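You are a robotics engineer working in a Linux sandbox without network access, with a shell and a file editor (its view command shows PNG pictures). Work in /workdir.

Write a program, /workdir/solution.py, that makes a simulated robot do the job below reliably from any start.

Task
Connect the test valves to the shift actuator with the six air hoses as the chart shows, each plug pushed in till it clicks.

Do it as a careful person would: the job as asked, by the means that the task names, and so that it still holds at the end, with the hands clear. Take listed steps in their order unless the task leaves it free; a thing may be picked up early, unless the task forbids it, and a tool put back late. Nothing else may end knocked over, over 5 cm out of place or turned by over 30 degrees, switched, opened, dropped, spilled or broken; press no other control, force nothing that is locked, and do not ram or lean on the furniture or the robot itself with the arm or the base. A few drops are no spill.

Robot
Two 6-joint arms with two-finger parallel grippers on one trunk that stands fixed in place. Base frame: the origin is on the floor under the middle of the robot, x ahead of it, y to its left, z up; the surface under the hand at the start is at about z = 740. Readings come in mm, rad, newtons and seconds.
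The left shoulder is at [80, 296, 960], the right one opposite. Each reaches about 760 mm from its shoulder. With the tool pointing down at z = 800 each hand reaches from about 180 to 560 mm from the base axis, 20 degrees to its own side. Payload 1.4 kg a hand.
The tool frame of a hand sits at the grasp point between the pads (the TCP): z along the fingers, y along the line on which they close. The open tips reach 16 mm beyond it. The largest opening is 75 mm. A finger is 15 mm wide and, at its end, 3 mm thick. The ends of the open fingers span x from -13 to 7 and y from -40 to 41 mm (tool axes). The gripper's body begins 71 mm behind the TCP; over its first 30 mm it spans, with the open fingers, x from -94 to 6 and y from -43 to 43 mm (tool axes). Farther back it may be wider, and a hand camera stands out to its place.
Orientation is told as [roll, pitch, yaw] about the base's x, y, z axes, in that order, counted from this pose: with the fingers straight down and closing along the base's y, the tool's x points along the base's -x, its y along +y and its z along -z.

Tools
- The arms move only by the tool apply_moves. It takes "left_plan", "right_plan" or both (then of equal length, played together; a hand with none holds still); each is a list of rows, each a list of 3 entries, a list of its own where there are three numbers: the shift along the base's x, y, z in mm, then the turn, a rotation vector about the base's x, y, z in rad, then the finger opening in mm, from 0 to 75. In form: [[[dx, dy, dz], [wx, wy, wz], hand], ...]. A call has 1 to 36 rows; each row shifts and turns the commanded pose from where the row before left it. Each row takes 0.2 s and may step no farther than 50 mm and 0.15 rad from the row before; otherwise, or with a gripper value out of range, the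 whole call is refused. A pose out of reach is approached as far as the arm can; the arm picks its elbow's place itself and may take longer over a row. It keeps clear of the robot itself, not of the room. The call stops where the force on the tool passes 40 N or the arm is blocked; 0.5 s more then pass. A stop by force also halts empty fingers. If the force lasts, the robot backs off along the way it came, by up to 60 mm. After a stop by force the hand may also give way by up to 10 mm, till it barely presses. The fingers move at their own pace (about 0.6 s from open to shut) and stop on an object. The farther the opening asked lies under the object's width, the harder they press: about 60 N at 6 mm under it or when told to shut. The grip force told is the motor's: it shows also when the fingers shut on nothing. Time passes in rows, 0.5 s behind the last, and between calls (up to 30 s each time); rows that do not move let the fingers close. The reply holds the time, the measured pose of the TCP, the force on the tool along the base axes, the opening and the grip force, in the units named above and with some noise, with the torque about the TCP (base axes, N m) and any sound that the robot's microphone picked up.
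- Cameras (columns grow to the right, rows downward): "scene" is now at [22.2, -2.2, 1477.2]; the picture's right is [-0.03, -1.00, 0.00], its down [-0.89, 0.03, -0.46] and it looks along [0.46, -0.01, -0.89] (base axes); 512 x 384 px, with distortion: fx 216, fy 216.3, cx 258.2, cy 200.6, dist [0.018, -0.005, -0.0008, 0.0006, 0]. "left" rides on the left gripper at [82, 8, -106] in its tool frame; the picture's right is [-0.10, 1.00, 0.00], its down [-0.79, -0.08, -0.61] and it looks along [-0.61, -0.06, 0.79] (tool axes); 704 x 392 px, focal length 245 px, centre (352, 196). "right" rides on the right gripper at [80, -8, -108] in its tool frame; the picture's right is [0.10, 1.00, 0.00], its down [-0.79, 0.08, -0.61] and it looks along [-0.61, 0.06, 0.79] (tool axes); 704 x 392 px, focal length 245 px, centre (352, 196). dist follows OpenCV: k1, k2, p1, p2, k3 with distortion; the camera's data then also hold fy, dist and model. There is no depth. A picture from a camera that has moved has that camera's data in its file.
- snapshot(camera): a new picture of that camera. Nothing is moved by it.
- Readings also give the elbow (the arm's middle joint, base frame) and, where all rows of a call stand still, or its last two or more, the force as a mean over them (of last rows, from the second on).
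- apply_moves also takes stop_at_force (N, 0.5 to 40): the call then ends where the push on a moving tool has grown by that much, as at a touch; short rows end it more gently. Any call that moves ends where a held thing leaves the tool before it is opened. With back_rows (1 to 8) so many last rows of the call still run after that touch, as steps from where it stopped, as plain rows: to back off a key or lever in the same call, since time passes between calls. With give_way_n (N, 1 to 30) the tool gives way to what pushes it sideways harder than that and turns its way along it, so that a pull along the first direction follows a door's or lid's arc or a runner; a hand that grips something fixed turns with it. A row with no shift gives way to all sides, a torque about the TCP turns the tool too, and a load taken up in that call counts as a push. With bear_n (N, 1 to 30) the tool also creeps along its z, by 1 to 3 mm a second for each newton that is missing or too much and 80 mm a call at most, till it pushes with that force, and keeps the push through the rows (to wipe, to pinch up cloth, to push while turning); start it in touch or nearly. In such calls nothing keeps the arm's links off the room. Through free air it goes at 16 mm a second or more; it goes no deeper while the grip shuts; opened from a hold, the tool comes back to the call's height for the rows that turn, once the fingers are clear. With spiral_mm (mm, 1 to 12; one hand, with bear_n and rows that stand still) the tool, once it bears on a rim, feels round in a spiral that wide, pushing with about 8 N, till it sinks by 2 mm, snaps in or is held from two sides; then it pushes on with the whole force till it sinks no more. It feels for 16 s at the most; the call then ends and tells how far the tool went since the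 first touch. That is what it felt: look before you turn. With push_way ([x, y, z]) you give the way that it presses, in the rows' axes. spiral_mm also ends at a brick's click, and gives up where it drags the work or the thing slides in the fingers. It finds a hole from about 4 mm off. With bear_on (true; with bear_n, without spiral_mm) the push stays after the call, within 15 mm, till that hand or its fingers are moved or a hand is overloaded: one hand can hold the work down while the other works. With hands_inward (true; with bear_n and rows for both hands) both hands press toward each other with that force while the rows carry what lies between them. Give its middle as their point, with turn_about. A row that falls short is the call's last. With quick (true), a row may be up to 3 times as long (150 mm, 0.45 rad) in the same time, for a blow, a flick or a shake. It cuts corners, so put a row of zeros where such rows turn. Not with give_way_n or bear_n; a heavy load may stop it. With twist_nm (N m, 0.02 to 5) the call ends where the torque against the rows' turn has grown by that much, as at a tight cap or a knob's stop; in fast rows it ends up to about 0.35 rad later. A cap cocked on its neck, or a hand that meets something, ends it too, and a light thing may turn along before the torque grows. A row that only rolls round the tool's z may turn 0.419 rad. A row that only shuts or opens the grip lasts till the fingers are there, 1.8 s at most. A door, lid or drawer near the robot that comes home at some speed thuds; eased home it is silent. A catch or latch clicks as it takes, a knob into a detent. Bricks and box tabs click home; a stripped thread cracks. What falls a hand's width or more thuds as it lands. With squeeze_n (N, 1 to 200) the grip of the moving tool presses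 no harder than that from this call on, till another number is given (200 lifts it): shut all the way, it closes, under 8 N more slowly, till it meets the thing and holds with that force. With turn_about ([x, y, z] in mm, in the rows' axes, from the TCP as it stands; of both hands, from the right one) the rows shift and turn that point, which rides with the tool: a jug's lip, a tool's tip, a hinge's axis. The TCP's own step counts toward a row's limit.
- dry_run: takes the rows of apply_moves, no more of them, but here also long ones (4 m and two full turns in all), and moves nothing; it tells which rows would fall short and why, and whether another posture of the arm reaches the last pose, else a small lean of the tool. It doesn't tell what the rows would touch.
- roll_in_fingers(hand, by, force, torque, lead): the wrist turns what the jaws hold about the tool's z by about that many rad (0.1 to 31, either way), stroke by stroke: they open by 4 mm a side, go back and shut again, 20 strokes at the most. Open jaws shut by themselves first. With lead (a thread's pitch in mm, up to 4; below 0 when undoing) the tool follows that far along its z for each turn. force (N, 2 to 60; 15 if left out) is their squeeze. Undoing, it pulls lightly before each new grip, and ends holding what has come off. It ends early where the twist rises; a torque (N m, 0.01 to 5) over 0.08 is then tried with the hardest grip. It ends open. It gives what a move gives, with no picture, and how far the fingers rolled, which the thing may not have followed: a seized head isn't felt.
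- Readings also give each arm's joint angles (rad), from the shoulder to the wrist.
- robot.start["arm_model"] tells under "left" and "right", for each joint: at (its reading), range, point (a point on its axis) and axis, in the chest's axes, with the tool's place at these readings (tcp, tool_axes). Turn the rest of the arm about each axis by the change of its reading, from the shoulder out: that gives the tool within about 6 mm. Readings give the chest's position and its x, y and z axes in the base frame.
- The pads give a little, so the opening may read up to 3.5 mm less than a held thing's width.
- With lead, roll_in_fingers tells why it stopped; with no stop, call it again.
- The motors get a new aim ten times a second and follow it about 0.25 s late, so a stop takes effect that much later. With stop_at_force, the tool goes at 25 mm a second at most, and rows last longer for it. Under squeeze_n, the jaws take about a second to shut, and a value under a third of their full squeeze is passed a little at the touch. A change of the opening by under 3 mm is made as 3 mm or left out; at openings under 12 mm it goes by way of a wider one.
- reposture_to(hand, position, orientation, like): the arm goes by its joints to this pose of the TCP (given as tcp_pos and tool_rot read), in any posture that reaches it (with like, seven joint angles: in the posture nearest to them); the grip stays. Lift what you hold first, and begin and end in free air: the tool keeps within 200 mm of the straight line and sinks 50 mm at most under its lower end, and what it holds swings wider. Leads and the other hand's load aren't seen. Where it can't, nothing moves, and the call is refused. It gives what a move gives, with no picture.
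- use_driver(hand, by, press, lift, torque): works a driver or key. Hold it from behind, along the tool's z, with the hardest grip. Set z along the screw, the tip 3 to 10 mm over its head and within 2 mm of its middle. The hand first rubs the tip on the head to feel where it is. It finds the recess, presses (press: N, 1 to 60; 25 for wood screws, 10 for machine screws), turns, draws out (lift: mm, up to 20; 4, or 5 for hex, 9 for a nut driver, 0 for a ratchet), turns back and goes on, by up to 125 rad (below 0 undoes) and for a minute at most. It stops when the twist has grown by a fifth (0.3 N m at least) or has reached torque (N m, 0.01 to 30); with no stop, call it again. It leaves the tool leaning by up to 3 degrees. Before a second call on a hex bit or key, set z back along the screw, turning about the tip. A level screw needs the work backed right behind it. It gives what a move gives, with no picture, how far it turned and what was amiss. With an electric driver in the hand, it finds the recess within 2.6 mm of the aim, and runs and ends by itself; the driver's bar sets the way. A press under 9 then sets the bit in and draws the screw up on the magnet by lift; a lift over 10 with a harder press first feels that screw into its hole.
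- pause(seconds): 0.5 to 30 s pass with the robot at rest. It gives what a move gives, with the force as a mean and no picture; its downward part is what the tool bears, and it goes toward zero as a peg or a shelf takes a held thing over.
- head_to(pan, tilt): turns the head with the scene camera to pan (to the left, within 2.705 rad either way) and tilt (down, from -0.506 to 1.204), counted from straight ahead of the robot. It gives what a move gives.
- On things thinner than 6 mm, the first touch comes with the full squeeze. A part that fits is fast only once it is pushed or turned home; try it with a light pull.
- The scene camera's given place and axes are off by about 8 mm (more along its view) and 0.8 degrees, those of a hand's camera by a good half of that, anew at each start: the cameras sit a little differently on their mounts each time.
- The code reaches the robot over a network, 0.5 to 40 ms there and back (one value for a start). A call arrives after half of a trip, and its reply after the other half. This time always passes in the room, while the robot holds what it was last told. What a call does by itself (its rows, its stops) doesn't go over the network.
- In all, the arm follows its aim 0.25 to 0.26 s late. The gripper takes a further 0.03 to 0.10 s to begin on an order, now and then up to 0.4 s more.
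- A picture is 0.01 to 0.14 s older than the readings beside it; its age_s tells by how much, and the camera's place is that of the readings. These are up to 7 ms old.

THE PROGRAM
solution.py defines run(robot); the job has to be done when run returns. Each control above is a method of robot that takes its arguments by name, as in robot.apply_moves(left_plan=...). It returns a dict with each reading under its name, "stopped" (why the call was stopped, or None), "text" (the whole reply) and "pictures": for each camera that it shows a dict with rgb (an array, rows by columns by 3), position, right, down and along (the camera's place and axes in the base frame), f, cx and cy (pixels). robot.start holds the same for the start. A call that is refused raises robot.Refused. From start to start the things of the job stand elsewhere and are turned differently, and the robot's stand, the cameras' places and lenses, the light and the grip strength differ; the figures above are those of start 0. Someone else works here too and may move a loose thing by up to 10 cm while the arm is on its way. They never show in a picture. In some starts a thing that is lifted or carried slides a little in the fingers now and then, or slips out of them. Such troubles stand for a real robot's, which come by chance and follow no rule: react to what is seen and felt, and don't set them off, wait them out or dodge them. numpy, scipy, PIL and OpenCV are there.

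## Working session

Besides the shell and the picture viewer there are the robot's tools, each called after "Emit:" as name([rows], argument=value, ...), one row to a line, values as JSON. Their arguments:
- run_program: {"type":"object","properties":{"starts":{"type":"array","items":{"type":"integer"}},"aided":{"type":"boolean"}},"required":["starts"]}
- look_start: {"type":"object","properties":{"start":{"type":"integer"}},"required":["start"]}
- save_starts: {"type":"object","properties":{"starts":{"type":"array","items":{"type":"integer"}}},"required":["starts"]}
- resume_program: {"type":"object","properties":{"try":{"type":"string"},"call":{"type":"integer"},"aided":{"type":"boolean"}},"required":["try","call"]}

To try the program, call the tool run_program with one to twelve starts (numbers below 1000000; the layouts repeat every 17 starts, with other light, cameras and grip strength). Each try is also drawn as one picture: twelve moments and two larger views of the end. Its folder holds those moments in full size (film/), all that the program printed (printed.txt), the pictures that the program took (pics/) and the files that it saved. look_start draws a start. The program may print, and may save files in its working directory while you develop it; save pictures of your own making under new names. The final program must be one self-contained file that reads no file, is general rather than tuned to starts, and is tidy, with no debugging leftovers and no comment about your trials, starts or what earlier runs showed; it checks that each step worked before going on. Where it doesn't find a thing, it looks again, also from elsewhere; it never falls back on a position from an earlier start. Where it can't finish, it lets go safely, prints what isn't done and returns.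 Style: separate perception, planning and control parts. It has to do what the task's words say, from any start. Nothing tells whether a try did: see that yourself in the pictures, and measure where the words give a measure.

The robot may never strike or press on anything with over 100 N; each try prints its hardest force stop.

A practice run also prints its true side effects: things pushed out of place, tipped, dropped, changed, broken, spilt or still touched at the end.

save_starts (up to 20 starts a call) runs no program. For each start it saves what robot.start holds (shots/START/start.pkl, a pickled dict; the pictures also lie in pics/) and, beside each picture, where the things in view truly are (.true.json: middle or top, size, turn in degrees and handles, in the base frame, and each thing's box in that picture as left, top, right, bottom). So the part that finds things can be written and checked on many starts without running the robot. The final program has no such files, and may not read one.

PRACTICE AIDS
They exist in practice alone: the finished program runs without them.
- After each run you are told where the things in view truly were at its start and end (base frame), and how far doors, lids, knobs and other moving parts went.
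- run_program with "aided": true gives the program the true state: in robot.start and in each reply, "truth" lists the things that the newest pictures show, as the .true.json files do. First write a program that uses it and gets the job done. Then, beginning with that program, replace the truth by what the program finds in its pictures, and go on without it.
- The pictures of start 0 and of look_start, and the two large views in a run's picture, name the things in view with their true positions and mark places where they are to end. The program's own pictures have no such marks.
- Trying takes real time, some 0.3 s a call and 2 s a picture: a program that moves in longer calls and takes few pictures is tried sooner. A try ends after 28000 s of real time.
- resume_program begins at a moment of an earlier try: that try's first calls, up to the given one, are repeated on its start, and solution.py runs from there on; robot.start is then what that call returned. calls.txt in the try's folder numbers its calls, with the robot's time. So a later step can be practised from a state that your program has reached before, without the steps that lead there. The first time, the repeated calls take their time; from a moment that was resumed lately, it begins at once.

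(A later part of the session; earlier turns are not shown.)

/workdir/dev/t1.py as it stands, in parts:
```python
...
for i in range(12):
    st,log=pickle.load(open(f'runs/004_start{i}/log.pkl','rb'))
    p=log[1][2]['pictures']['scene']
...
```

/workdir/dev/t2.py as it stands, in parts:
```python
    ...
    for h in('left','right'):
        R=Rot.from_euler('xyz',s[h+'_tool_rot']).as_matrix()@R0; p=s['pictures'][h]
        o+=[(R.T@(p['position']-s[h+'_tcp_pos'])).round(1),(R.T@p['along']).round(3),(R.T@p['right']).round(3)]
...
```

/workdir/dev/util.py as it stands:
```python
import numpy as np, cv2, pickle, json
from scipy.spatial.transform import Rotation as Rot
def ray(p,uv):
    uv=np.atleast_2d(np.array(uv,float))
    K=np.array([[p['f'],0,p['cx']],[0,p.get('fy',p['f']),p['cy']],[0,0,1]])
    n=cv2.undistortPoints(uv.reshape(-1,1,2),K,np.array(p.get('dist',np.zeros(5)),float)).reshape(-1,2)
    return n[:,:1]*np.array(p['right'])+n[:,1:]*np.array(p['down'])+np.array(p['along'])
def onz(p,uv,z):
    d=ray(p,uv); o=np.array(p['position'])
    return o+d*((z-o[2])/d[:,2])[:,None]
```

View /workdir/v/a.png

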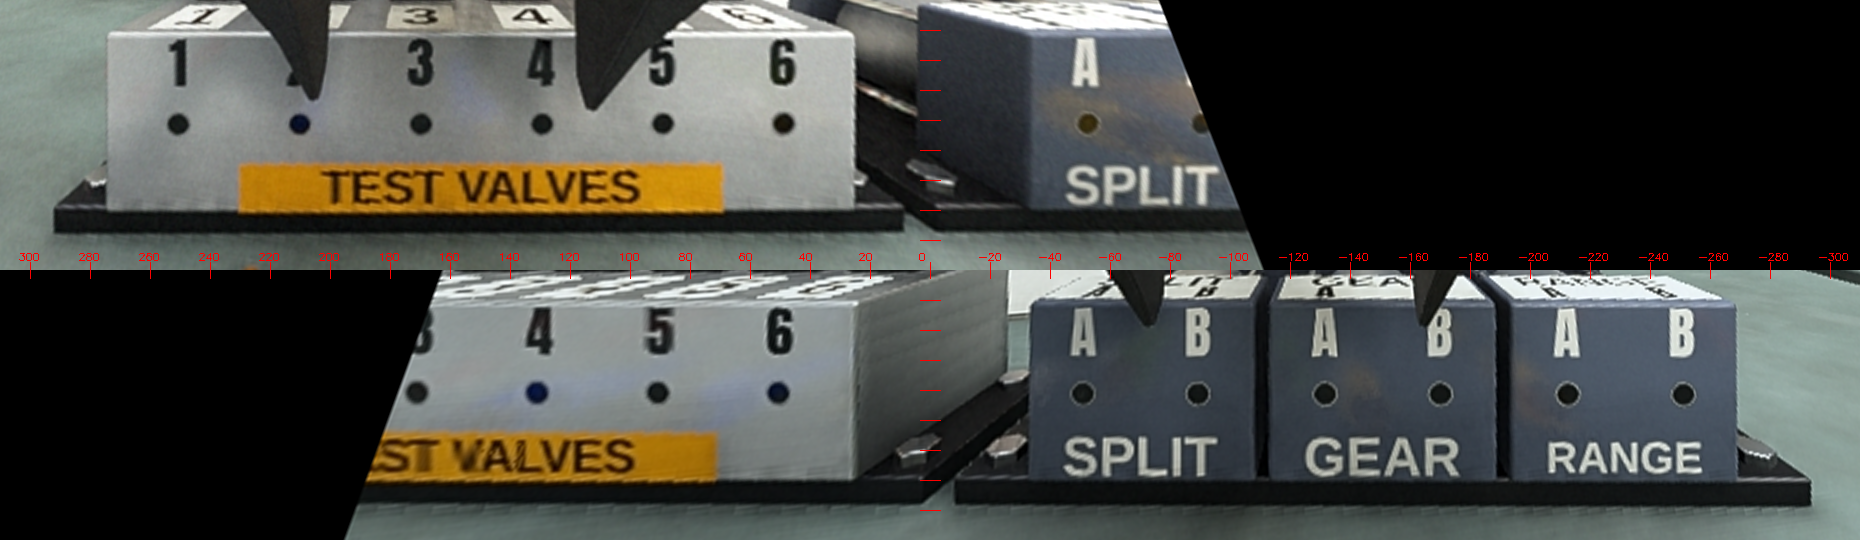

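```bash
cd /workdir; cat > dev/face0.py <<'E'
import sys; sys.path.insert(0,'dev')
from util import *
from scipy.optimize import least_squares
S=2.0; Y0,Z0=310.,84.   # px/mm, top left
W,H=int(620*S),int(100*S)
SOCK=[250,210,170,130,90,50,-51,-89,-131,-169,-211,-249]; ZH=38
def draw():
    k=4; im=np.full((H*k,W*k),110,np.uint8)
    P=lambda y,z:(int(round((Y0-y)*S*k)),int(round((Z0-z)*S*k)))
    def rect(y0,y1,z0,z1,v): a,b=P(y0,z1),P(y1,z0); im[a[1]:b[1],a[0]:b[0]]=v
    def text(t,y0,y1,z0,z1,v,th):
        g=np.zeros((200,1400),np.uint8); cv2.putText(g,t,(30,150),0,4,255,th,cv2.LINE_AA); x,y,w,h=cv2.boundingRect(g)
        a,b=P(y0,z1),P(y1,z0); g=cv2.resize(g[y:y+h,x:x+w],(b[0]-a[0],b[1]-a[1]),interpolation=cv2.INTER_AREA)/255
        r=im[a[1]:b[1],a[0]:b[0]]; r[:]=r*(1-g)+v*g
    rect(291,8,2,9,25);rect(-8,-291,2,9,25);rect(274,26,9,68,170);rect(230,70,9,25,140)
    rect(-32,-268,9,68,25)
    for c in(-70,-150,-230): rect(c+37,c-37,9,68,85)
    for i,y in enumerate(SOCK):
        cv2.circle(im,P(y,ZH),int(3.4*S*k),30,-1)
        if i<6: text(str(i+1),y+(3 if i==0 else 4),y-(3 if i==0 else 4),51,66,30,24)
        else: text('AB'[i%2],y+4,y-4,51,66,200,24)
    text('TEST VALVES',202,97,11.5,22.5,40,16)
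    text('SPLIT',-45,-95,11,23,190,16);text('GEAR',-125,-175,11,23,190,16);text('RANGE',-205,-255,12,22,190,16)
    return cv2.resize(im,(W,H),interpolation=cv2.INTER_AREA).astype('f')
def Hmat(R,t,f,s=S):
    # template px -> picture px ; R,t camera in face frame
    K=np.array([[f,0,351.5],[0,f,195.5],[0,0,1]])
    A=np.array([[0,0,0],[-1/s,0,Y0-.5/s],[0,-1/s,Z0-.5/s]]); A[:,2]-=t
    return K@R.T@A
def rectify(g,R,t,f,s=S):
    M=Hmat(R,t,f,s); sz=(int(W*s/S),int(H*s/S))
    im=cv2.warpPerspective(g,M,sz,flags=cv2.INTER_LINEAR|cv2.WARP_INVERSE_MAP,borderValue=-1000)
    return im
PATCH=[(y,ZH,7,7) for y in SOCK]+[(y,58.5,7,8.5) for y in SOCK]+[(y,17,11,7) for y in (228,191,170,150,130,108,72,-57,-83,-137,-163,-217,-243)]
def hp(im,s):
    m=(im>=0).astype('f'); im=np.log(np.maximum(im,0)+20)*m
    return (cv2.GaussianBlur(im,(0,0),.7)/(cv2.GaussianBlur(m,(0,0),.7)+1e-6)-cv2.GaussianBlur(im,(0,0),s)/(cv2.GaussianBlur(m,(0,0),s)+1e-6))*m
def coarse(g,R,t,f,T):
    s=.5; Ts=hp(cv2.resize(T,None,fx=s/S,fy=s/S,interpolation=cv2.INTER_AREA),3); Ts[:8]=0; Ts[-9:]=0
    gb=cv2.GaussianBlur(g,(0,0),1); best=(-1,)
    for roll in np.radians(np.arange(-8,9,2)):
      for yaw in np.radians(np.arange(-9,10,3)):
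       for dx in (-16,-8,0,8,16):
        R1=Rot.from_rotvec([roll,0,yaw]).as_matrix()@R; t1=t+[dx,0,0]
        M=Hmat(R1,t1,f,s)@np.array([[1,0,-20],[0,1,-20],[0,0,1]])
        im=hp(cv2.warpPerspective(gb,M,(Ts.shape[1]+40,Ts.shape[0]+40),flags=cv2.INTER_LINEAR|cv2.WARP_INVERSE_MAP,borderValue=-1000),3)
        c=cv2.matchTemplate(np.clip(im,-.3,.3),Ts,cv2.TM_CCORR); _,v,_,(x,y)=cv2.minMaxLoc(c)
        if v>best[0]: best=(v,R1,t1+np.array([0,(x-20)/s,(y-20)/s]))
    return best
def match(g,R,t,f,T,r):
    im=rectify(g,R,t,f); M=Hmat(R,t,f); out=[]; r=int(r*S)
    for i,(y,z,a,b) in enumerate(PATCH):
        x0,x1,y0,y1=[int(round(v*S)) for v in(Y0-y-a,Y0-y+a,Z0-z-b,Z0-z+b)]
        w=im[y0-r:y1+r,x0-r:x1+r]
        if w.min()<0: continue
        c=cv2.matchTemplate(w,T[y0:y1,x0:x1],cv2.TM_CCOEFF_NORMED); _,v,_,(u,w_)=cv2.minMaxLoc(c)
        if v<.55 or not(0<u<2*r and 0<w_<2*r): continue
        sp=lambda a,b,c:.5*(a-c)/(a-2*b+c)
        px=np.array([(Y0-y)*S-.5+u-r+sp(*c[w_,u-1:u+2]),(Z0-z)*S-.5+w_-r+sp(*c[w_-1:w_+2,u]),1]); q=M@px
        if q[2]<=0: continue
        out.append((i,q[:2]/q[2],v))
    return out
def solve(m,R,t,f):
    X=np.array([[0,*PATCH[i][:2]] for i,_,_ in m]); U=np.array([u for _,u,_ in m])
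    def res(e):
        q=(X-t-e[3:])@(Rot.from_rotvec(e[:3]).as_matrix()@R)
        return np.r_[(f*q[:,:2]/q[:,2:]+[351.5,195.5]-U).ravel(),e[:3]*.5,e[3:]*.005]
    s=least_squares(res,np.zeros(6),loss='cauchy',f_scale=.7,x_scale=[.01]*3+[2]*3)
    return Rot.from_rotvec(s.x[:3]).as_matrix()@R,t+s.x[3:],np.median(np.abs(s.fun[:-6]))
def campose(p): return np.array([p['right'],p['down'],p['along']]).T,np.array(p['position'])-[515,0,740]
def gray(p): return cv2.cvtColor(p['rgb'],cv2.COLOR_RGB2GRAY).astype('f')
if __name__=='__main__':
    T=cv2.GaussianBlur(draw(),(0,0),1); V=[]
    for i in range(12):
        st,log=pickle.load(open(f'runs/004_start{i}/log.pkl','rb'))
        for k,l in enumerate(log):
            if l[0]=='go': last=l[2]
            if l[0]!='snap' or l[1]=='scene' or k>13: continue
            p=l[2]['pictures'][l[1]]; g=gray(p); R0,t0=campose(p); f=p['f']
            v,R,t=coarse(g,R0,t0,f,T)
            for r in(6,3,2):
                m=match(g,R,t,f,T,r)
                if len(m)>4: R,t,e=solve(m,R,t,f)
            if i<2 or len(m)<12 or e>.4: print(i,k,l[1],round(v),len(m),round(e,2),np.degrees(Rot.from_matrix(R@R0.T).as_rotvec()).round(1),(t-t0).round(1))
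            V.append(dict(i=i,k=k,h=l[1],p=p,R=R,t=t,m=m,e=e,last=last,truth=l[2]['truth'],model=st['arm_model'][l[1]]))
    pickle.dump(V,open('dev/views.pkl','wb'))
E
time python3 dev/face0.py
```

```text
0 3 left 145 31 0.15 [ 2.2  0.1 -1.3] [10.7  1.4  0.5]
0 4 right 163 32 0.07 [ 1.  -4.6  2.2] [-11.7  -1.7  -6.2]
0 6 left 170 14 0.42 [-0.8 -0.6 -5.6] [ 6.  29.2  2.1]
0 7 right 199 31 0.16 [ 0.2 -4.4  1.8] [-10.   -0.3  -2.4]
0 9 left 185 28 0.17 [1.9 0.7 0. ] [ 7.6 -0.6  4.5]
0 10 right 219 34 0.16 [ 1.  -3.4  2. ] [-11.3   2.7  -1.7]
0 12 left 204 33 0.16 [ 2.9 -0.8 -0.4] [8.5 4.4 1.6]
0 13 right 201 34 0.12 [-1.2 -5.2  1.7] [-8.6 -3.8 -2.3]
1 3 left 127 31 0.13 [ 1.9  1.3 -0.2] [ 1.7 -1.4  1.2]
1 4 right 153 31 0.09 [-1.1  1.9  2.5] [ 1.  -3.2 -3.1]
1 6 left 190 27 0.19 [2.2 1.9 0.5] [ 0.5  0.6 -1.5]
1 7 right 201 13 0.1 [-2.7  3.   2.3] [ 2.9 -7.5 -3.9]
1 9 left 148 3 0.13 [-5.4  4.5 -9.8] [27.1 39.4 -8.5]
1 10 right 174 34 0.14 [-3.6  1.8  2.1] [ 3.9 -8.  -7. ]
1 12 left 218 35 0.16 [2.7 0.8 0.3] [ 1.6  1.8 -3.2]
1 13 right 145 34 0.12 [-1.8  1.7  1.9] [ 0.9 -1.1 -6.4]
3 7 right 173 10 0.25 [5.7 2.1 4.2] [  0.5 -26.3   4.5]
4 7 right 183 10 0.23 [2.2 2.9 4.7] [  2.8 -26.1  11.1]
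5 7 right 175 11 0.23 [3.7 2.  7.5] [ 10.1 -32.5   3.4]
5 13 right 151 6 0.28 [3.9 0.3 6.6] [ 26.1 -21.3 -17.3]
7 13 right 162 11 0.34 [0.7 3.1 2.3] [ 6.7 -9.5 -3.4]
real	1m14.100s
user	1m14.259s
sys	0m0.404s
```

```bash
cd /workdir; cat > dev/face1.py <<'E'
import sys; sys.path.insert(0,'dev')
from face0 import *
from scipy.sparse import lil_matrix
V=[v for v in pickle.load(open('dev/views.pkl','rb')) if len(v['m'])>=22]
T=cv2.GaussianBlur(draw(),(0,0),1)
print(len(V))
# BA: patch offsets for non-holes, holes' row fixed, f per (start,hand), principal point, k1, actuator x
keys=sorted(set((v['i'],v['h']) for v in V)); n=len(PATCH)
def unpack(x): return x[:2*n].reshape(n,2),x[2*n:2*n+4],x[2*n+4:2*n+4+4*len(keys)].reshape(-1,4),x[2*n+4+4*len(keys):].reshape(-1,6)
def res(x,free):
    d,g,fs,E=unpack(x); r=[]
    X=np.array([[g[0]*(p[0]<0),p[0],p[1]] for p in PATCH],float); X[:,1:]+=d
    for v,e in zip(V,E):
        idx=[m[0] for m in v['m']]; U=np.array([m[1] for m in v['m']]); k=fs[keys.index((v['i'],v['h']))]
        q=(X[idx]-v['t']-e[3:])@(Rot.from_rotvec(e[:3]).as_matrix()@v['R']); q=q[:,:2]/q[:,2:]
        q=q*(1+k[3]*.01*(q**2).sum(1,keepdims=True))
        r.append(((244.9+k[0])*q+[351.5+k[1],195.5+k[2]]-U).ravel())
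    r+=[d[0]*100,d[5]*100,g*.01,fs.ravel()*(.01 if free else 100)]
    return np.concatenate(r)
N=2*n+4+4*len(keys)+6*len(V)
sp=lil_matrix((len(res(np.zeros(N),0)),N)); o=0
for j,v in enumerate(V):
    L=2*len(v['m']); k=keys.index((v['i'],v['h'])); sp[o:o+L,:2*n+4]=1; sp[o:o+L,2*n+4+4*k:2*n+8+4*k]=1; sp[o:o+L,N-6*len(V)+6*j:N-6*len(V)+6*j+6]=1; o+=L
sp[o:,:2*n+4+4*len(keys)]=1
for free in(0,1):
    x=np.zeros(N)
    from scipy.optimize._numdiff import approx_derivative
    for it in range(8):
        r=res(x,free); J=approx_derivative(lambda x:res(x,free),x,method='2-point',abs_step=1e-5,sparsity=sp.tocsr()).toarray(); w=1/(1+(r/.4)**2); w[o:]=1
        x-=np.linalg.solve(J.T@(J*w[:,None])+1e-6*np.eye(N),J.T@(w*r))
    d,g,fs,E=unpack(x); print('free',free,np.median(np.abs(r[:o])),g[0])
    print([(PATCH[i][0],*d[i].round(2).tolist()) for i in range(n)])
    if free: print([(k,fs[i].round(1).tolist()) for i,k in enumerate(keys)])
E
time python3 dev/face1.py
```

```text
85
free 0 0.059204499641012376 0.10817103688062618
[(250, 0.0, 0.0), (210, 0.02, -0.01), (170, 0.03, -0.03), (130, 0.05, -0.03), (90, 0.01, 0.02), (50, -0.0, -0.0), (-51, -0.09, -0.12), (-89, -0.19, -0.11), (-131, -0.24, -0.13), (-169, -0.2, -0.09), (-211, -0.27, -0.09), (-249, -0.3, -0.12), (250, 0.3, -0.01), (210, -0.24, -0.28), (170, -0.1, -0.5), (130, -0.09, -0.52), (90, 0.11, -0.15), (50, 0.14, -0.41), (-51, 0.16, -0.19), (-89, 0.04, -0.13), (-131, 0.1, -0.2), (-169, -0.02, -0.16), (-211, 0.02, -0.21), (-249, -0.12, -0.18), (228, -1.47, 1.3), (191, 0.83, 0.04), (170, -0.45, 0.04), (150, 0.0, 0.0), (130, 1.45, 0.03), (108, 0.73, 0.09), (72, 1.39, 0.58), (-57, 0.56, 0.25), (-83, 0.02, 0.25), (-137, 0.52, 0.4), (-163, -0.47, 0.22), (-217, -0.09, 0.15), (-243, -0.44, 0.31)]
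free 1 0.058395975321580806 0.10699582786350528
[(250, 0.0, -0.0), (210, -0.02, -0.01), (170, -0.02, -0.03), (130, -0.0, -0.03), (90, -0.03, 0.02), (50, -0.0, 0.0), (-51, 0.08, -0.12), (-89, 0.08, -0.12), (-131, 0.15, -0.13), (-169, 0.33, -0.09), (-211, 0.43, -0.09), (-249, 0.58, -0.11), (250, 0.21, -0.04), (210, -0.37, -0.31), (170, -0.24, -0.53), (130, -0.23, -0.56), (90, 0.01, -0.2), (50, 0.07, -0.46), (-51, 0.25, -0.26), (-89, 0.23, -0.2), (-131, 0.41, -0.28), (-169, 0.42, -0.25), (-211, 0.62, -0.31), (-249, 0.66, -0.27), (228, -1.43, 1.36), (191, 0.88, 0.08), (170, -0.42, 0.08), (150, 0.0, 0.0), (130, 1.48, 0.07), (108, 0.77, 0.14), (72, 1.49, 0.62), (-57, 0.82, 0.33), (-83, 0.35, 0.32), (-137, 1.02, 0.48), (-163, 0.13, 0.31), (-217, 0.74, 0.25), (-243, 0.52, 0.42)]
[((0, 'left'), [1.1, -2.6, -5.2, -0.0]), ((0, 'right'), [-2.0, -4.1, 5.0, 0.0]), ((1, 'left'), [-0.3, -2.0, -3.1, 0.0]), ((1, 'right'), [0.3, -2.7, 1.5, 0.0]), ((2, 'left'), [-9.4, -2.5, -4.1, -0.0]), ((2, 'right'), [0.7, -2.7, 1.3, 0.0]), ((3, 'left'), [0.3, -2.5, -4.6, 0.0]), ((3, 'right'), [-1.3, -2.4, 2.7, 0.0]), ((4, 'left'), [1.8, -1.6, -5.0, -0.0]), ((4, 'right'), [0.3, -2.8, 2.8, 0.0]), ((5, 'left'), [-0.4, -2.4, -4.9, 0.0]), ((5, 'right'), [-0.7, -2.3, 1.8, 0.0]), ((6, 'left'), [0.4, -2.8, -4.8, -0.0]), ((6, 'right'), [0.2, -3.0, 3.1, 0.0]), ((7, 'left'), [0.4, -2.9, -3.9, 0.0]), ((7, 'right'), [1.0, -2.1, 2.5, 0.0]), ((8, 'left'), [-0.9, -2.8, -3.8, -0.0]), ((8, 'right'), [0.5, -3.0, 2.2, 0.0]), ((9, 'left'), [1.5, -3.6, -5.4, -0.0]), ((9, 'right'), [2.1, -3.1, 2.9, 0.0]), ((10, 'left'), [-1.3, -3.0, -3.5, -0.0]), ((10, 'right'), [0.4, -2.4, 1.8, 0.0]), ((11, 'left'), [-1.2, -3.0, -4.6, -0.0]), ((11, 'right'), [1.4, -3.4, 3.4, 0.0])]
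real	0m13.050s
user	0m15.348s
sys	0m0.336s
```

```bash
cd /workdir; cat > dev/face2.py <<'E'
import sys; sys.path.insert(0,'dev')
from face0 import *
V=[v for v in pickle.load(open('dev/views.pkl','rb')) if len(v['m'])>=22 and v['k']>4]
st=[]
for v in V:
    im=rectify(gray(v['p']),v['R'],v['t'],244.9,4.); im[im<0]=np.nan
    yy=Y0-np.arange(im.shape[1])/4; im[:,np.abs(yy-v['t'][1])>170]=np.nan; st.append(im.astype('float16'))
A=np.nan_to_num(np.nanmedian(np.array(st,'f'),0)); np.save('dev/avg.npy',A)
D=cv2.resize(draw(),None,fx=2,fy=2)
im=np.vstack([A[30:350,:1240],D[30:350,:1240],A[30:350,1240:],D[30:350,1240:]])
cv2.imwrite('v/a.png',im)
ims=[cv2.imread(f'runs/004_start{i}/pics/000_{h}.png')[::-1,::-1][100:270,220:480] for i in(0,1,4,7) for h in('left','right')]
cv2.imwrite('v/b.png',cv2.resize(np.vstack([np.hstack(ims[i:i+4]) for i in(0,4)]),None,fx=1.8,fy=1.8,interpolation=cv2.INTER_CUBIC))
E
python3 dev/face2.py 2>/dev/null
```

```text
(no output)
```

View /workdir/v/a.png

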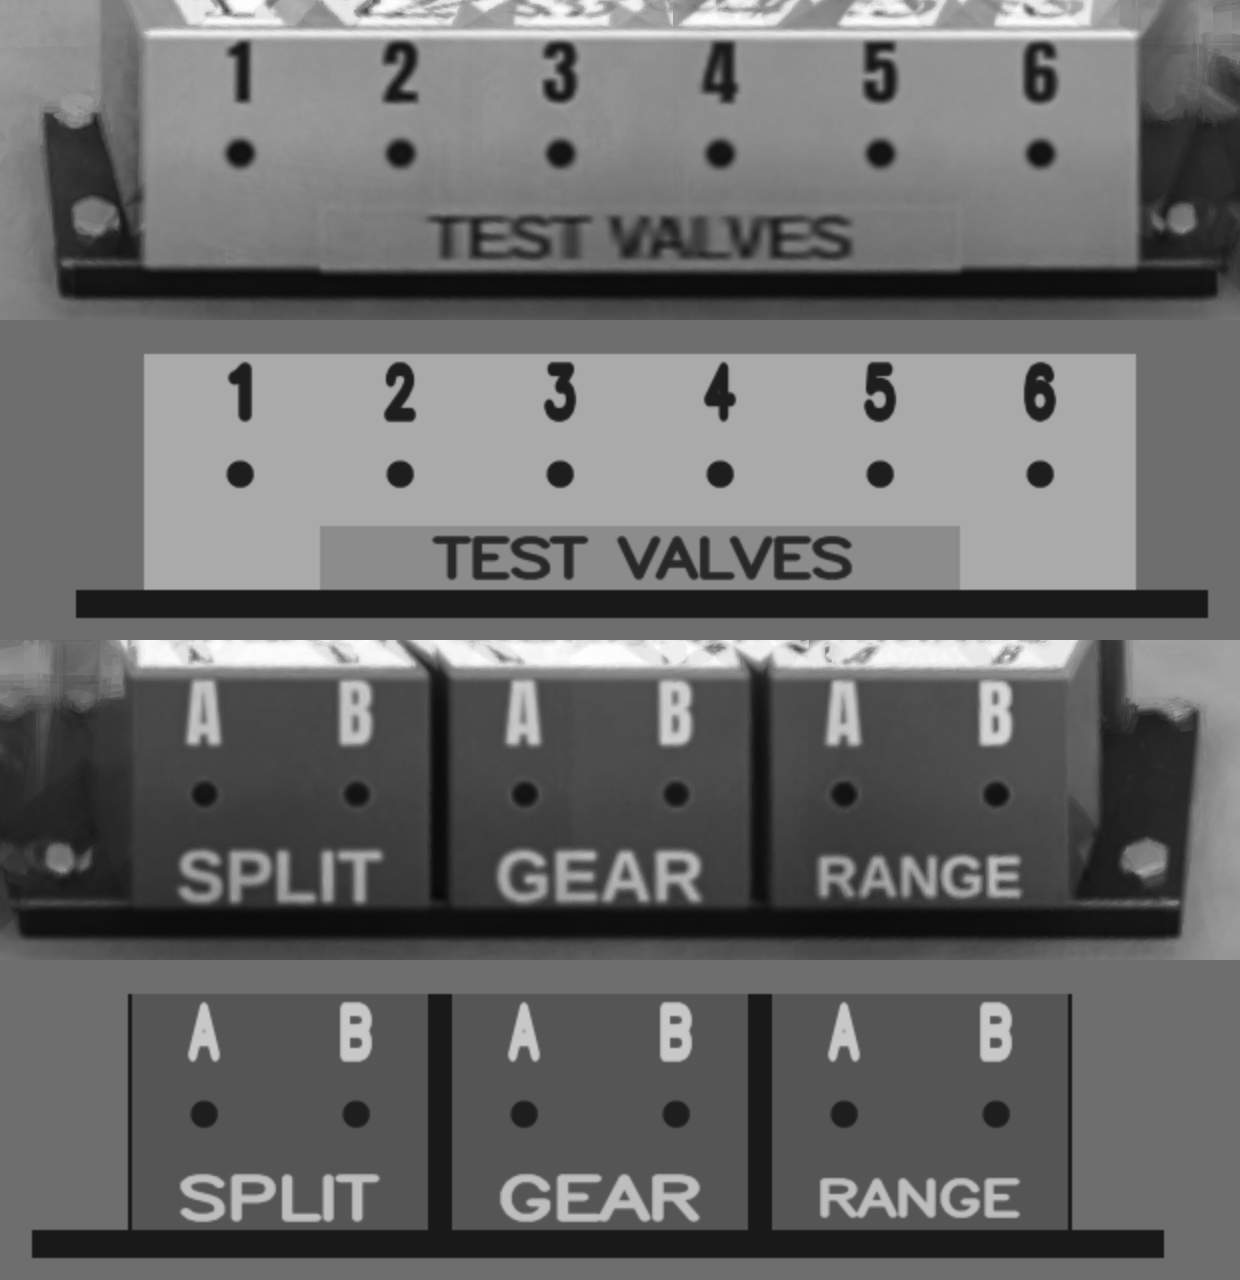

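View /workdir/v/b.png

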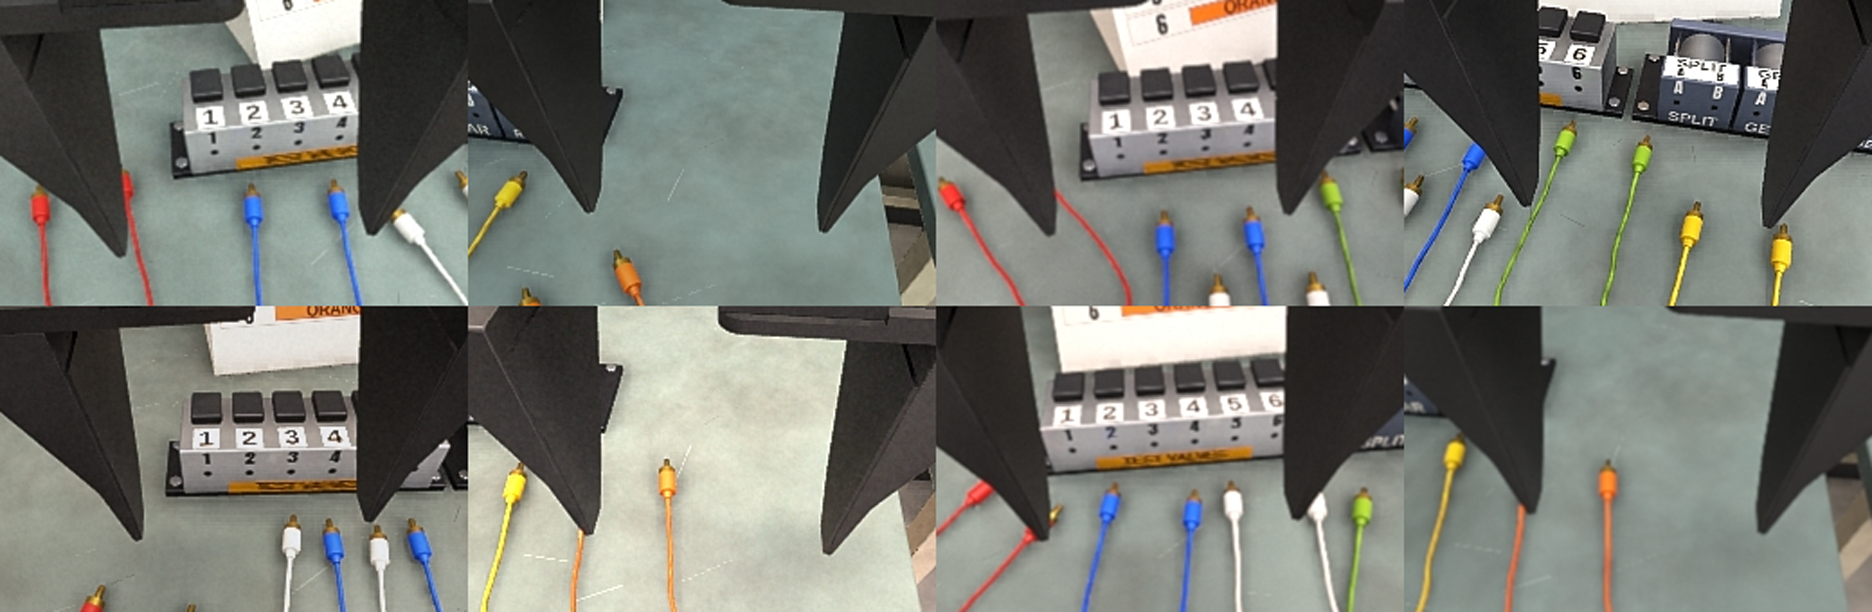

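```bash
cd /workdir; cat > dev/kin0.py <<'E'
import sys; sys.path.insert(0,'dev')
from face0 import *
from scipy import ndimage as ndi
J6=[0,1,3,4,5,6]
R0=np.diag([-1.,1,-1])
def fk(m,q):
    R=np.eye(3);t=np.zeros(3);ax=[];pt=[]
    for j,a in zip(J6,q):
        w=np.array(m['axis'][j]);w=w/np.linalg.norm(w);p=np.array(m['point'][j]); ax.append(R@w);pt.append(R@p+t+[0,0,960])
        r=Rot.from_rotvec(w*(a-m['at'][j])).as_matrix(); t=t+R@(p-r@p); R=R@r
    p=R@m['tcp']+t+[0,0,960]; ax=np.array(ax);pt=np.array(pt)
    return R@np.array(m['tool_axes']).T,p,np.vstack([np.cross(ax,p-pt).T,ax.T])
def ik(m,R,p,q):
    q=np.array(q,float)
    for i in range(20):
        r,t,J=fk(m,q); q+=np.linalg.solve(J,np.r_[p-t,Rot.from_matrix(R@r.T).as_rotvec()])
    return q
def tips(gs):
    g=np.max(gs,0)[::-1,::-1]; z=4
    w=cv2.resize(g[170:290,240:464],None,fx=z,fy=z,interpolation=cv2.INTER_CUBIC)
    dark=np.percentile(w,5); th=dark+.45*(np.median(w[-150:])-dark)
    lab,n=ndi.label(w<th); out=[]
    for half in(slice(0,448),slice(448,None)):
        top=lab[0,half]; k=np.bincount(top[top>0]).argmax(); y,x=np.nonzero(lab==k); sel=y>y.max()-2.5*z
        out.append([703-(240+(x[sel].mean()+.5)/z-.5),391-(170+(y[sel].mean()+.5)/z-.5)])
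    return np.array(out)
if __name__=='__main__':
  np.set_printoptions(suppress=True,linewidth=200)
  TT={}
  for i in range(12):
    st,log=pickle.load(open(f'runs/004_start{i}/log.pkl','rb'))
    for h,sg in(('left',1),('right',-1)):
        m=st['arm_model'][h]
        T=tips([gray(l[2]['pictures'][h]) for l in log if l[0]=='snap' and l[1]==h]+[gray(st['pictures'][h])])
        al=np.array([-80,-8*sg,108.]);al/=np.linalg.norm(al); ri=np.array([-.1*sg,1,0]);ri/=np.linalg.norm(ri); Rc=np.array([ri,np.cross(al,ri),al]).T
        d=np.c_[(T-[351.5,195.5])/244.9,[1,1]]@Rc.T
        # tips at (x,+-38.5,z): solve for mid point relative to camera
        s=least_squares(lambda c:np.r_[np.cross(d[0],c+[0,38.5,0]),np.cross(d[1],c-[0,38.5,0])],[-80,0,120.])
        TT[i,h]=s.x
        print(i,h,(s.x+[80,8*sg,-108]).round(1),np.abs(s.fun).max().round(2))
        if i<2:
          for l in log:
            if l[0]=='go':
                o=l[2];q=np.array(o[h+'_joint angles'])[J6]; R,p,J=fk(m,q); c=l[1][h]
                qc=ik(m,c[1].as_matrix()@R0,c[0],q); F=np.r_[o[h+'_mean force'],np.array(o[h+'_ft_torque'])*1000]
                print('    ',(p-o[h+'_tcp_pos']).round(1),((qc-q)*1000).round(0),(J.T@F/1000).round(2))
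  print(np.mean([v+[80,8*(1 if k[1]=='left' else -1),-108] for k,v in TT.items()],0),np.std([v+[80,8*(1 if k[1]=='left' else -1),-108] for k,v in TT.items()],0))
  pickle.dump(TT,open('dev/tips.pkl','wb'))
E
python3 dev/kin0.py
```

```text
0 left [18.1 -1.5 11.6] 0.22
     [-0.1  0.2  0.2] [  4.  20. -21.  16.  -7.  -6.] [-0.19  0.38  1.22  0.81  0.03  0.13]
     [0.2 0.3 0.1] [  5.  20. -24.  -4.   6.  10.] [ 0.04  0.54  1.46  1.02 -0.04 -0.08]
     [-0.  -0.1  0. ] [ 10. -13.   3. -15.  14.   9.] [-0.28  0.05 -0.69 -0.44  0.02  0.  ]
     [0.3 0.5 0.3] [  0. -19.  13. -10. -15. -14.] [-0.15 -0.09 -1.11 -0.71  0.1  -0.  ]
     [ 0.1 -0.1  0.4] [  0.  26. -25.  25.  15.  14.] [-0.21  0.45  1.35  0.89  0.06 -0.14]
     [-0.4 -0.5 -0.5] [  3.  18. -22.  16.  -4.  -5.] [ 0.1   0.36  1.24  0.81 -0.02  0.06]
0 right [ 6.9 -0.5 16.1] 0.13
     [-0.2 -0.3  0. ] [ -6.  11. -16.   9.  -5. -12.] [ 0.05  0.42  1.27  0.81 -0.11  0.16]
     [-0.   0.  -0.3] [  2.  17. -19.  -9.  13.  11.] [ 0.05  0.52  1.42  1.   -0.02 -0.07]
     [ 0.  -0.2 -0.1] [  6. -12.  15. -20.  14.   8.] [-0.2  -0.13 -0.8  -0.47  0.03 -0.01]
     [-0.3 -0.4 -0.5] [  0.  22. -22.  18.  15.  12.] [-0.33  0.43  1.24  0.81  0.12 -0.16]
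     [-0.2 -0.  -0.3] [ -0. -19.  13. -10. -13. -14.] [-0.18 -0.15 -1.17 -0.72  0.13  0.  ]
     [-0.1  0.   0.5] [  8.   8. -10.  18.  13.  11.] [-0.51  0.38  1.06  0.61  0.19 -0.09]
1 left [ 8.7  1.7 14.5] 0.25
     [-0.1  0.2 -0. ] [ -3.  15. -12.   4.  -3.  -8.] [-0.09  0.36  1.29  0.9  -0.07  0.13]
     [-0.2  0.1 -0.4] [  5.  19. -18. -13.   9.  13.] [-0.07  0.6   1.47  0.99 -0.   -0.11]
     [-0.2  0.1 -0.5] [  9. -12.  13. -22.  16.   9.] [-0.1  -0.16 -0.83 -0.5   0.04 -0.03]
     [ 0.7 -0.4  0.4] [ -0. -24.  15.  -8. -11. -14.] [ 0.09 -0.07 -0.98 -0.64 -0.03  0.02]
     [ 0.3  0.1 -0.3] [  5.  20. -25.  25.  15.  17.] [-0.45  0.49  1.48  0.96  0.14 -0.18]
     [ 0.1 -0.2 -0.1] [  2.  15. -18.  15. -10.  -8.] [-0.02  0.41  1.15  0.73  0.07  0.04]
1 right [ 7.9 -2.1 11.4] 0.14
     [-0.3  0.1 -0.3] [ -5.  25. -23.   4. -12. -10.] [-0.04  0.43  1.2   0.73 -0.07  0.11]
     [ 0.3  0.3 -0. ] [  0.  17. -19.  -7.  13.  10.] [-0.01  0.54  1.33  0.9   0.01 -0.09]
     [ 0.2 -0.2 -0. ] [ 10. -10.  13. -16.  12.   8.] [-0.04 -0.06 -0.81 -0.5  -0.03  0.  ]
     [ 0.4 -0.1 -0.3] [  5.  26. -18.  11.  14.  16.] [-0.28  0.44  1.35  0.89  0.06 -0.1 ]
     [-0.4  0.1 -0.4] [ -4. -17.   9. -10. -15. -15.] [-0.1  -0.06 -1.05 -0.65  0.06  0.04]
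     [-0.   0.3 -0.2] [  3.   1. -21.  12.  15.  11.] [-0.22  0.7   1.11  0.56  0.04 -0.05]
2 left [16.7 -0.2  5.3] 0.04
2 right [ 8.3 -0.5 17.5] 0.1
3 left [ 6.  -5.2 18.4] 0.0
3 right [11.  -0.5 11.5] 0.01
4 left [ 7.4 -5.1 18.2] 0.11
4 right [12.6 -1.6 16.5] 0.22
5 left [ 9.9  4.2 16.5] 0.06
5 right [13.  -2.6  2.9] 0.46
6 left [17.2 -2.1 10. ] 0.09
6 right [ 7.6 -4.4 21. ] 0.22
7 left [12.8  1.7  7.2] 0.08
7 right [ 4.7 -1.6 16.7] 0.24
8 left [ 6.3 -0.9 10.3] 0.05
8 right [ 3.5  2.  11.1] 0.15
9 left [12.6  2.8 16. ] 0.43
9 right [10.7 -0.1 14.4] 0.05
10 left [ 8.2 -1.1 10.8] 0.22
10 right [18.2 -3.2  3.1] 0.28
11 left [12.4  2.  14.7] 0.13
11 right [ 3.8  2.4 13.8] 0.39
[10.19303437 -0.68614562 12.89244932] [4.26936181 2.43626305 4.69790761]
```

```bash
cd /workdir; cat > dev/kin1.py <<'E'
import sys; sys.path.insert(0,'dev')
from kin0 import *
np.set_printoptions(suppress=True,linewidth=200,precision=3)
D=[]
for i in range(12):
    st,log=pickle.load(open(f'runs/004_start{i}/log.pkl','rb'))
    for h in('left','right'):
        m=st['arm_model'][h]
        for l in log:
            if l[0]=='go':
                o=l[2];q=np.array(o[h+'_joint angles'])[J6]; R,p,J=fk(m,q); c=l[1][h]; J[:3]/=1000
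                qc=ik(m,c[1].as_matrix()@R0,c[0],q); F=np.r_[o[h+'_mean force'],np.array(o[h+'_ft_torque'])]
                D.append((i*2+(h=='right'),J,qc-q,F))
def res(x,mode):
    K=x[:6]; off=x[8:].reshape(-1,6); r=[]
    for k,J,e,F in D:
        tau=-K*(e-off[k])
        if mode==0:
            W=np.array([1,1,1,x[7],x[7],x[7]]); Jw=J*W[:,None]; w=W*np.linalg.solve(Jw@Jw.T+x[6]**2*np.eye(6),Jw@tau)
        else:
            f=np.linalg.solve(J[:3]@J[:3].T+x[6]**2*np.eye(3),J[:3]@tau); w=np.r_[f,np.linalg.lstsq(J[3:].T,tau-J[:3].T@f,rcond=None)[0]]
        r.append((w-F)*[1,1,1,15,15,15])
    return np.r_[np.concatenate(r),off.ravel()*50]
for mode in(0,1):
    s=least_squares(res,np.r_[80,80,80,10,10,10,.03,.2,np.zeros(144)],args=(mode,),x_scale='jac',max_nfev=15); print(s.x[:8],s.fun[:len(D)*6].reshape(-1,6).std(0),s.x[8:].reshape(-1,6).std(0))
print(np.array([d[3] for d in D]).std(0))
# true camera pose against readings
V=[v for v in pickle.load(open('dev/views.pkl','rb')) if len(v['m'])>=22]
TT=pickle.load(open('dev/tips.pkl','rb'))
keys=sorted(set((v['i'],v['h']) for v in V))
def res2(x,use):
    r=[]; g=x[:8]; X=x[8:].reshape(-1,12)
    for v in V:
        k=X[keys.index((v['i'],v['h']))]; h=v['h']; q=np.array(v['last'][h+'_joint angles'])[J6]; R,p,J=fk(v['model'],q)
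        Rr,tr=campose(v['p']); tr=tr+[515,0,740]
        dq=k[:6]*use[0]+g[:6]*J[2]/400*use[2]
        w=J[3:]@dq+R@k[9:]*use[1]; d=J[:3]@dq+np.cross(J[3:]@dq,tr-p)+R@k[6:9]*use[1]+[g[6],g[7],0]
        r.append(np.r_[v['t']+[515,0,740]-tr-d,np.degrees(Rot.from_matrix(v['R']@Rr.T).as_rotvec()-w)*2])
    for kk,k in zip(keys,X):
        sg=1 if kk[1]=='left' else -1
        r.append(np.r_[k[:6]*15,(k[6:9]+TT[kk]+[80,8*sg,-108]-[10,0,13])*use[3],k[9:]*use[4]])
    return np.r_[np.concatenate(r),g*.01]
for use in((0,1,0,.01,1),(1,1,0,1,60),(1,1,1,1,60)):
    s=least_squares(res2,np.zeros(8+12*len(keys)),args=(use,),x_scale='jac',max_nfev=4); print(use,s.x[:8],s.fun[:len(V)*6].reshape(-1,6).std(0),s.x[8:].reshape(-1,12).std(0),s.x[8:].reshape(-1,12).mean(0))
E
time python3 dev/kin1.py
```

```text
[ 36.353  47.446 167.401  24.866  29.493  43.55    0.264   0.091] [0.783 0.524 0.499 0.365 0.439 0.322] [0.003 0.003 0.003 0.003 0.002 0.002]
[  13.725   36.255  158.236    5.558    3.756    9.376   -0.281 1403.435] [0.926 0.534 0.439 0.654 0.788 0.556] [0.004 0.003 0.003 0.003 0.003 0.002]
[2.945 1.687 0.783 0.034 0.045 0.053]
(0, 1, 0, 0.01, 1) [ 0.     0.     0.     0.     0.     0.    -0.04  -0.071] [5.718 3.527 3.788 3.65  3.883 3.03 ] [0.    0.    0.    0.    0.    0.    0.359 0.228 0.374 0.001 0.003 0.003] [-0.     0.    -0.     0.     0.     0.     0.105 -0.061  0.167 -0.    -0.    -0.001]
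(1, 1, 0, 1, 60) [ 0.     0.     0.     0.     0.     0.    -0.028 -0.052] [5.587 3.337 3.669 3.573 3.912 3.018] [0.001 0.001 0.001 0.001 0.001 0.001 0.246 0.136 0.262 0.001 0.002 0.002] [-0.     0.     0.    -0.     0.001 -0.     0.055 -0.025  0.093 -0.    -0.    -0.   ]
(1, 1, 1, 1, 60) [ 0.    -0.    -0.    -0.001  0.007 -0.068 -0.025 -0.051] [5.596 3.333 3.67  3.566 3.917 3.023] [0.001 0.001 0.001 0.001 0.001 0.001 0.241 0.133 0.257 0.001 0.002 0.002] [-0.     0.     0.    -0.     0.001 -0.     0.05  -0.024  0.089 -0.    -0.    -0.   ]
real	2m45.337s
user	2m49.188s
sys	0m0.402s
```

```bash
cd /workdir; cat > dev/kin2.py <<'E'
import sys; sys.path.insert(0,'dev')
from kin0 import *
np.set_printoptions(suppress=True,linewidth=200,precision=3)
V=[v for v in pickle.load(open('dev/views.pkl','rb')) if len(v['m'])>=22]
TT=pickle.load(open('dev/tips.pkl','rb'))
keys=sorted(set((v['i'],v['h']) for v in V))
def sk(v): return np.array([[0,-v[2],v[1]],[v[2],0,-v[0]],[-v[1],v[0],0]])
for use in((0,0,0),(1,0,0),(1,1,0),(1,1,1)):
    N=17+12*len(keys); A=[];b=[]
    for v in V:
        k=17+12*keys.index((v['i'],v['h'])); h=v['h']; q=np.array(v['last'][h+'_joint angles'])[J6]; R,p,J=fk(v['model'],q)
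        st,log=pickle.load(open(f"runs/004_start{v['i']}/log.pkl",'rb')) if 'sg' not in v else (0,0)
        if 'sg' not in v:
            c=[l for l in log[:v['k']] if l[0]=='go'][-1][1][h]; v['sg']=np.clip((ik(v['model'],c[1].as_matrix()@R0,c[0],q)-q)/.01,-1,1)
        Rr,tr=campose(v['p']); tr=tr+[515,0,740]
        Jc=J.copy(); Jc[:3]+=np.cross(J[3:].T,tr-p).T; a=np.zeros((6,N))
        a[:,k:k+6]=Jc*use[0]; a[:3,k+6:k+9]=R; a[3:,k+9:k+12]=R; a[:,:6]=Jc*J[2]/400*use[1]; a[:3,6:8]=np.eye(3)[:,:2]; a[:,8:14]=Jc*v['sg']*use[2]
        y=np.r_[v['t']+[515,0,740]-tr,Rot.from_matrix(v['R']@Rr.T).as_rotvec()]
        w=np.array([1,1,1,115,115,115]); A.append(a*w[:,None]); b.append(y*w)
    for i,kk in enumerate(keys):
        sg=1 if kk[1]=='left' else -1; k=17+12*i; a=np.zeros((12,N)); a[:,k:k+12]=np.eye(12); a[6:9,14:17]=-np.eye(3)
        w=np.r_[[15]*6,[1 if use[0] else .001]*3,[60 if use[0] else .01]*3]; A.append(a*w[:,None]); b.append(np.r_[np.zeros(6),-TT[kk]-[80,8*sg,-108],np.zeros(3)]*w)
    A=np.vstack(A+[np.eye(N)*1e-3]);b=np.concatenate(b+[np.zeros(N)]); x=np.linalg.lstsq(A,b,rcond=None)[0]; r=(A@x-b)
    print(use,'grav',x[:6],'xy',x[6:8],'back',x[8:14],'tip',x[14:17],'\n  res',r[:len(V)*6].reshape(-1,6).std(0),'\n  sd',x[17:].reshape(-1,12).std(0),'\n  mean',x[17:].reshape(-1,12).mean(0))
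E
time python3 dev/kin2.py
```

```text
(0, 0, 0) grav [-0. -0. -0. -0. -0. -0.] xy [-1.141 -1.723] back [-0.  0. -0.  0.  0.  0.] tip [10.286  0.132 15.117] 
  res [1.283 1.783 2.216 1.291 0.874 0.523] 
  sd [0.    0.    0.    0.    0.    0.    4.919 3.146 5.157 0.02  0.035 0.038] 
  mean [-0.    -0.     0.     0.    -0.     0.     0.522  0.824  2.855 -0.007 -0.003 -0.009]
(1, 0, 0) grav [-0. -0. -0. -0. -0. -0.] xy [-0.389  4.654] back [ 0.  0. -0.  0.  0.  0.] tip [ 9.495 -3.685 14.547] 
  res [0.562 1.419 0.832 0.389 0.443 0.381] 
  sd [0.014 0.025 0.029 0.041 0.022 0.028 4.509 2.583 4.847 0.005 0.005 0.012] 
  mean [ 0.001  0.003  0.004  0.002  0.009  0.001 -0.698 -2.998  1.654  0.003 -0.009 -0.001]
(1, 1, 0) grav [-0.    -0.014 -0.014  0.     0.005 -0.36 ] xy [-2.153  4.776] back [ 0.  0. -0.  0. -0. -0.] tip [ 8.221 -3.808 15.704] 
  res [0.552 1.413 0.76  0.361 0.393 0.381] 
  sd [0.014 0.025 0.029 0.041 0.022 0.028 4.503 2.582 4.85  0.005 0.005 0.012] 
  mean [ 0.001 -0.013 -0.006 -0.     0.01   0.001 -1.973 -3.122  2.811  0.003 -0.005 -0.001]
(1, 1, 1) grav [-0.    -0.002 -0.004 -0.022  0.025 -0.759] xy [1.212 4.115] back [-0.004  0.002 -0.    -0.001 -0.003 -0.002] tip [11.448 -3.334 14.942] 
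  res [0.521 1.374 0.771 0.371 0.395 0.281] 
  sd [0.014 0.025 0.029 0.041 0.022 0.028 4.508 2.587 4.877 0.005 0.005 0.012] 
  mean [ 0.002 -0.004  0.001 -0.001  0.01   0.002  1.255 -2.648  2.049  0.003 -0.005 -0.001]
real	0m2.813s
user	0m2.667s
sys	0m0.528s
```

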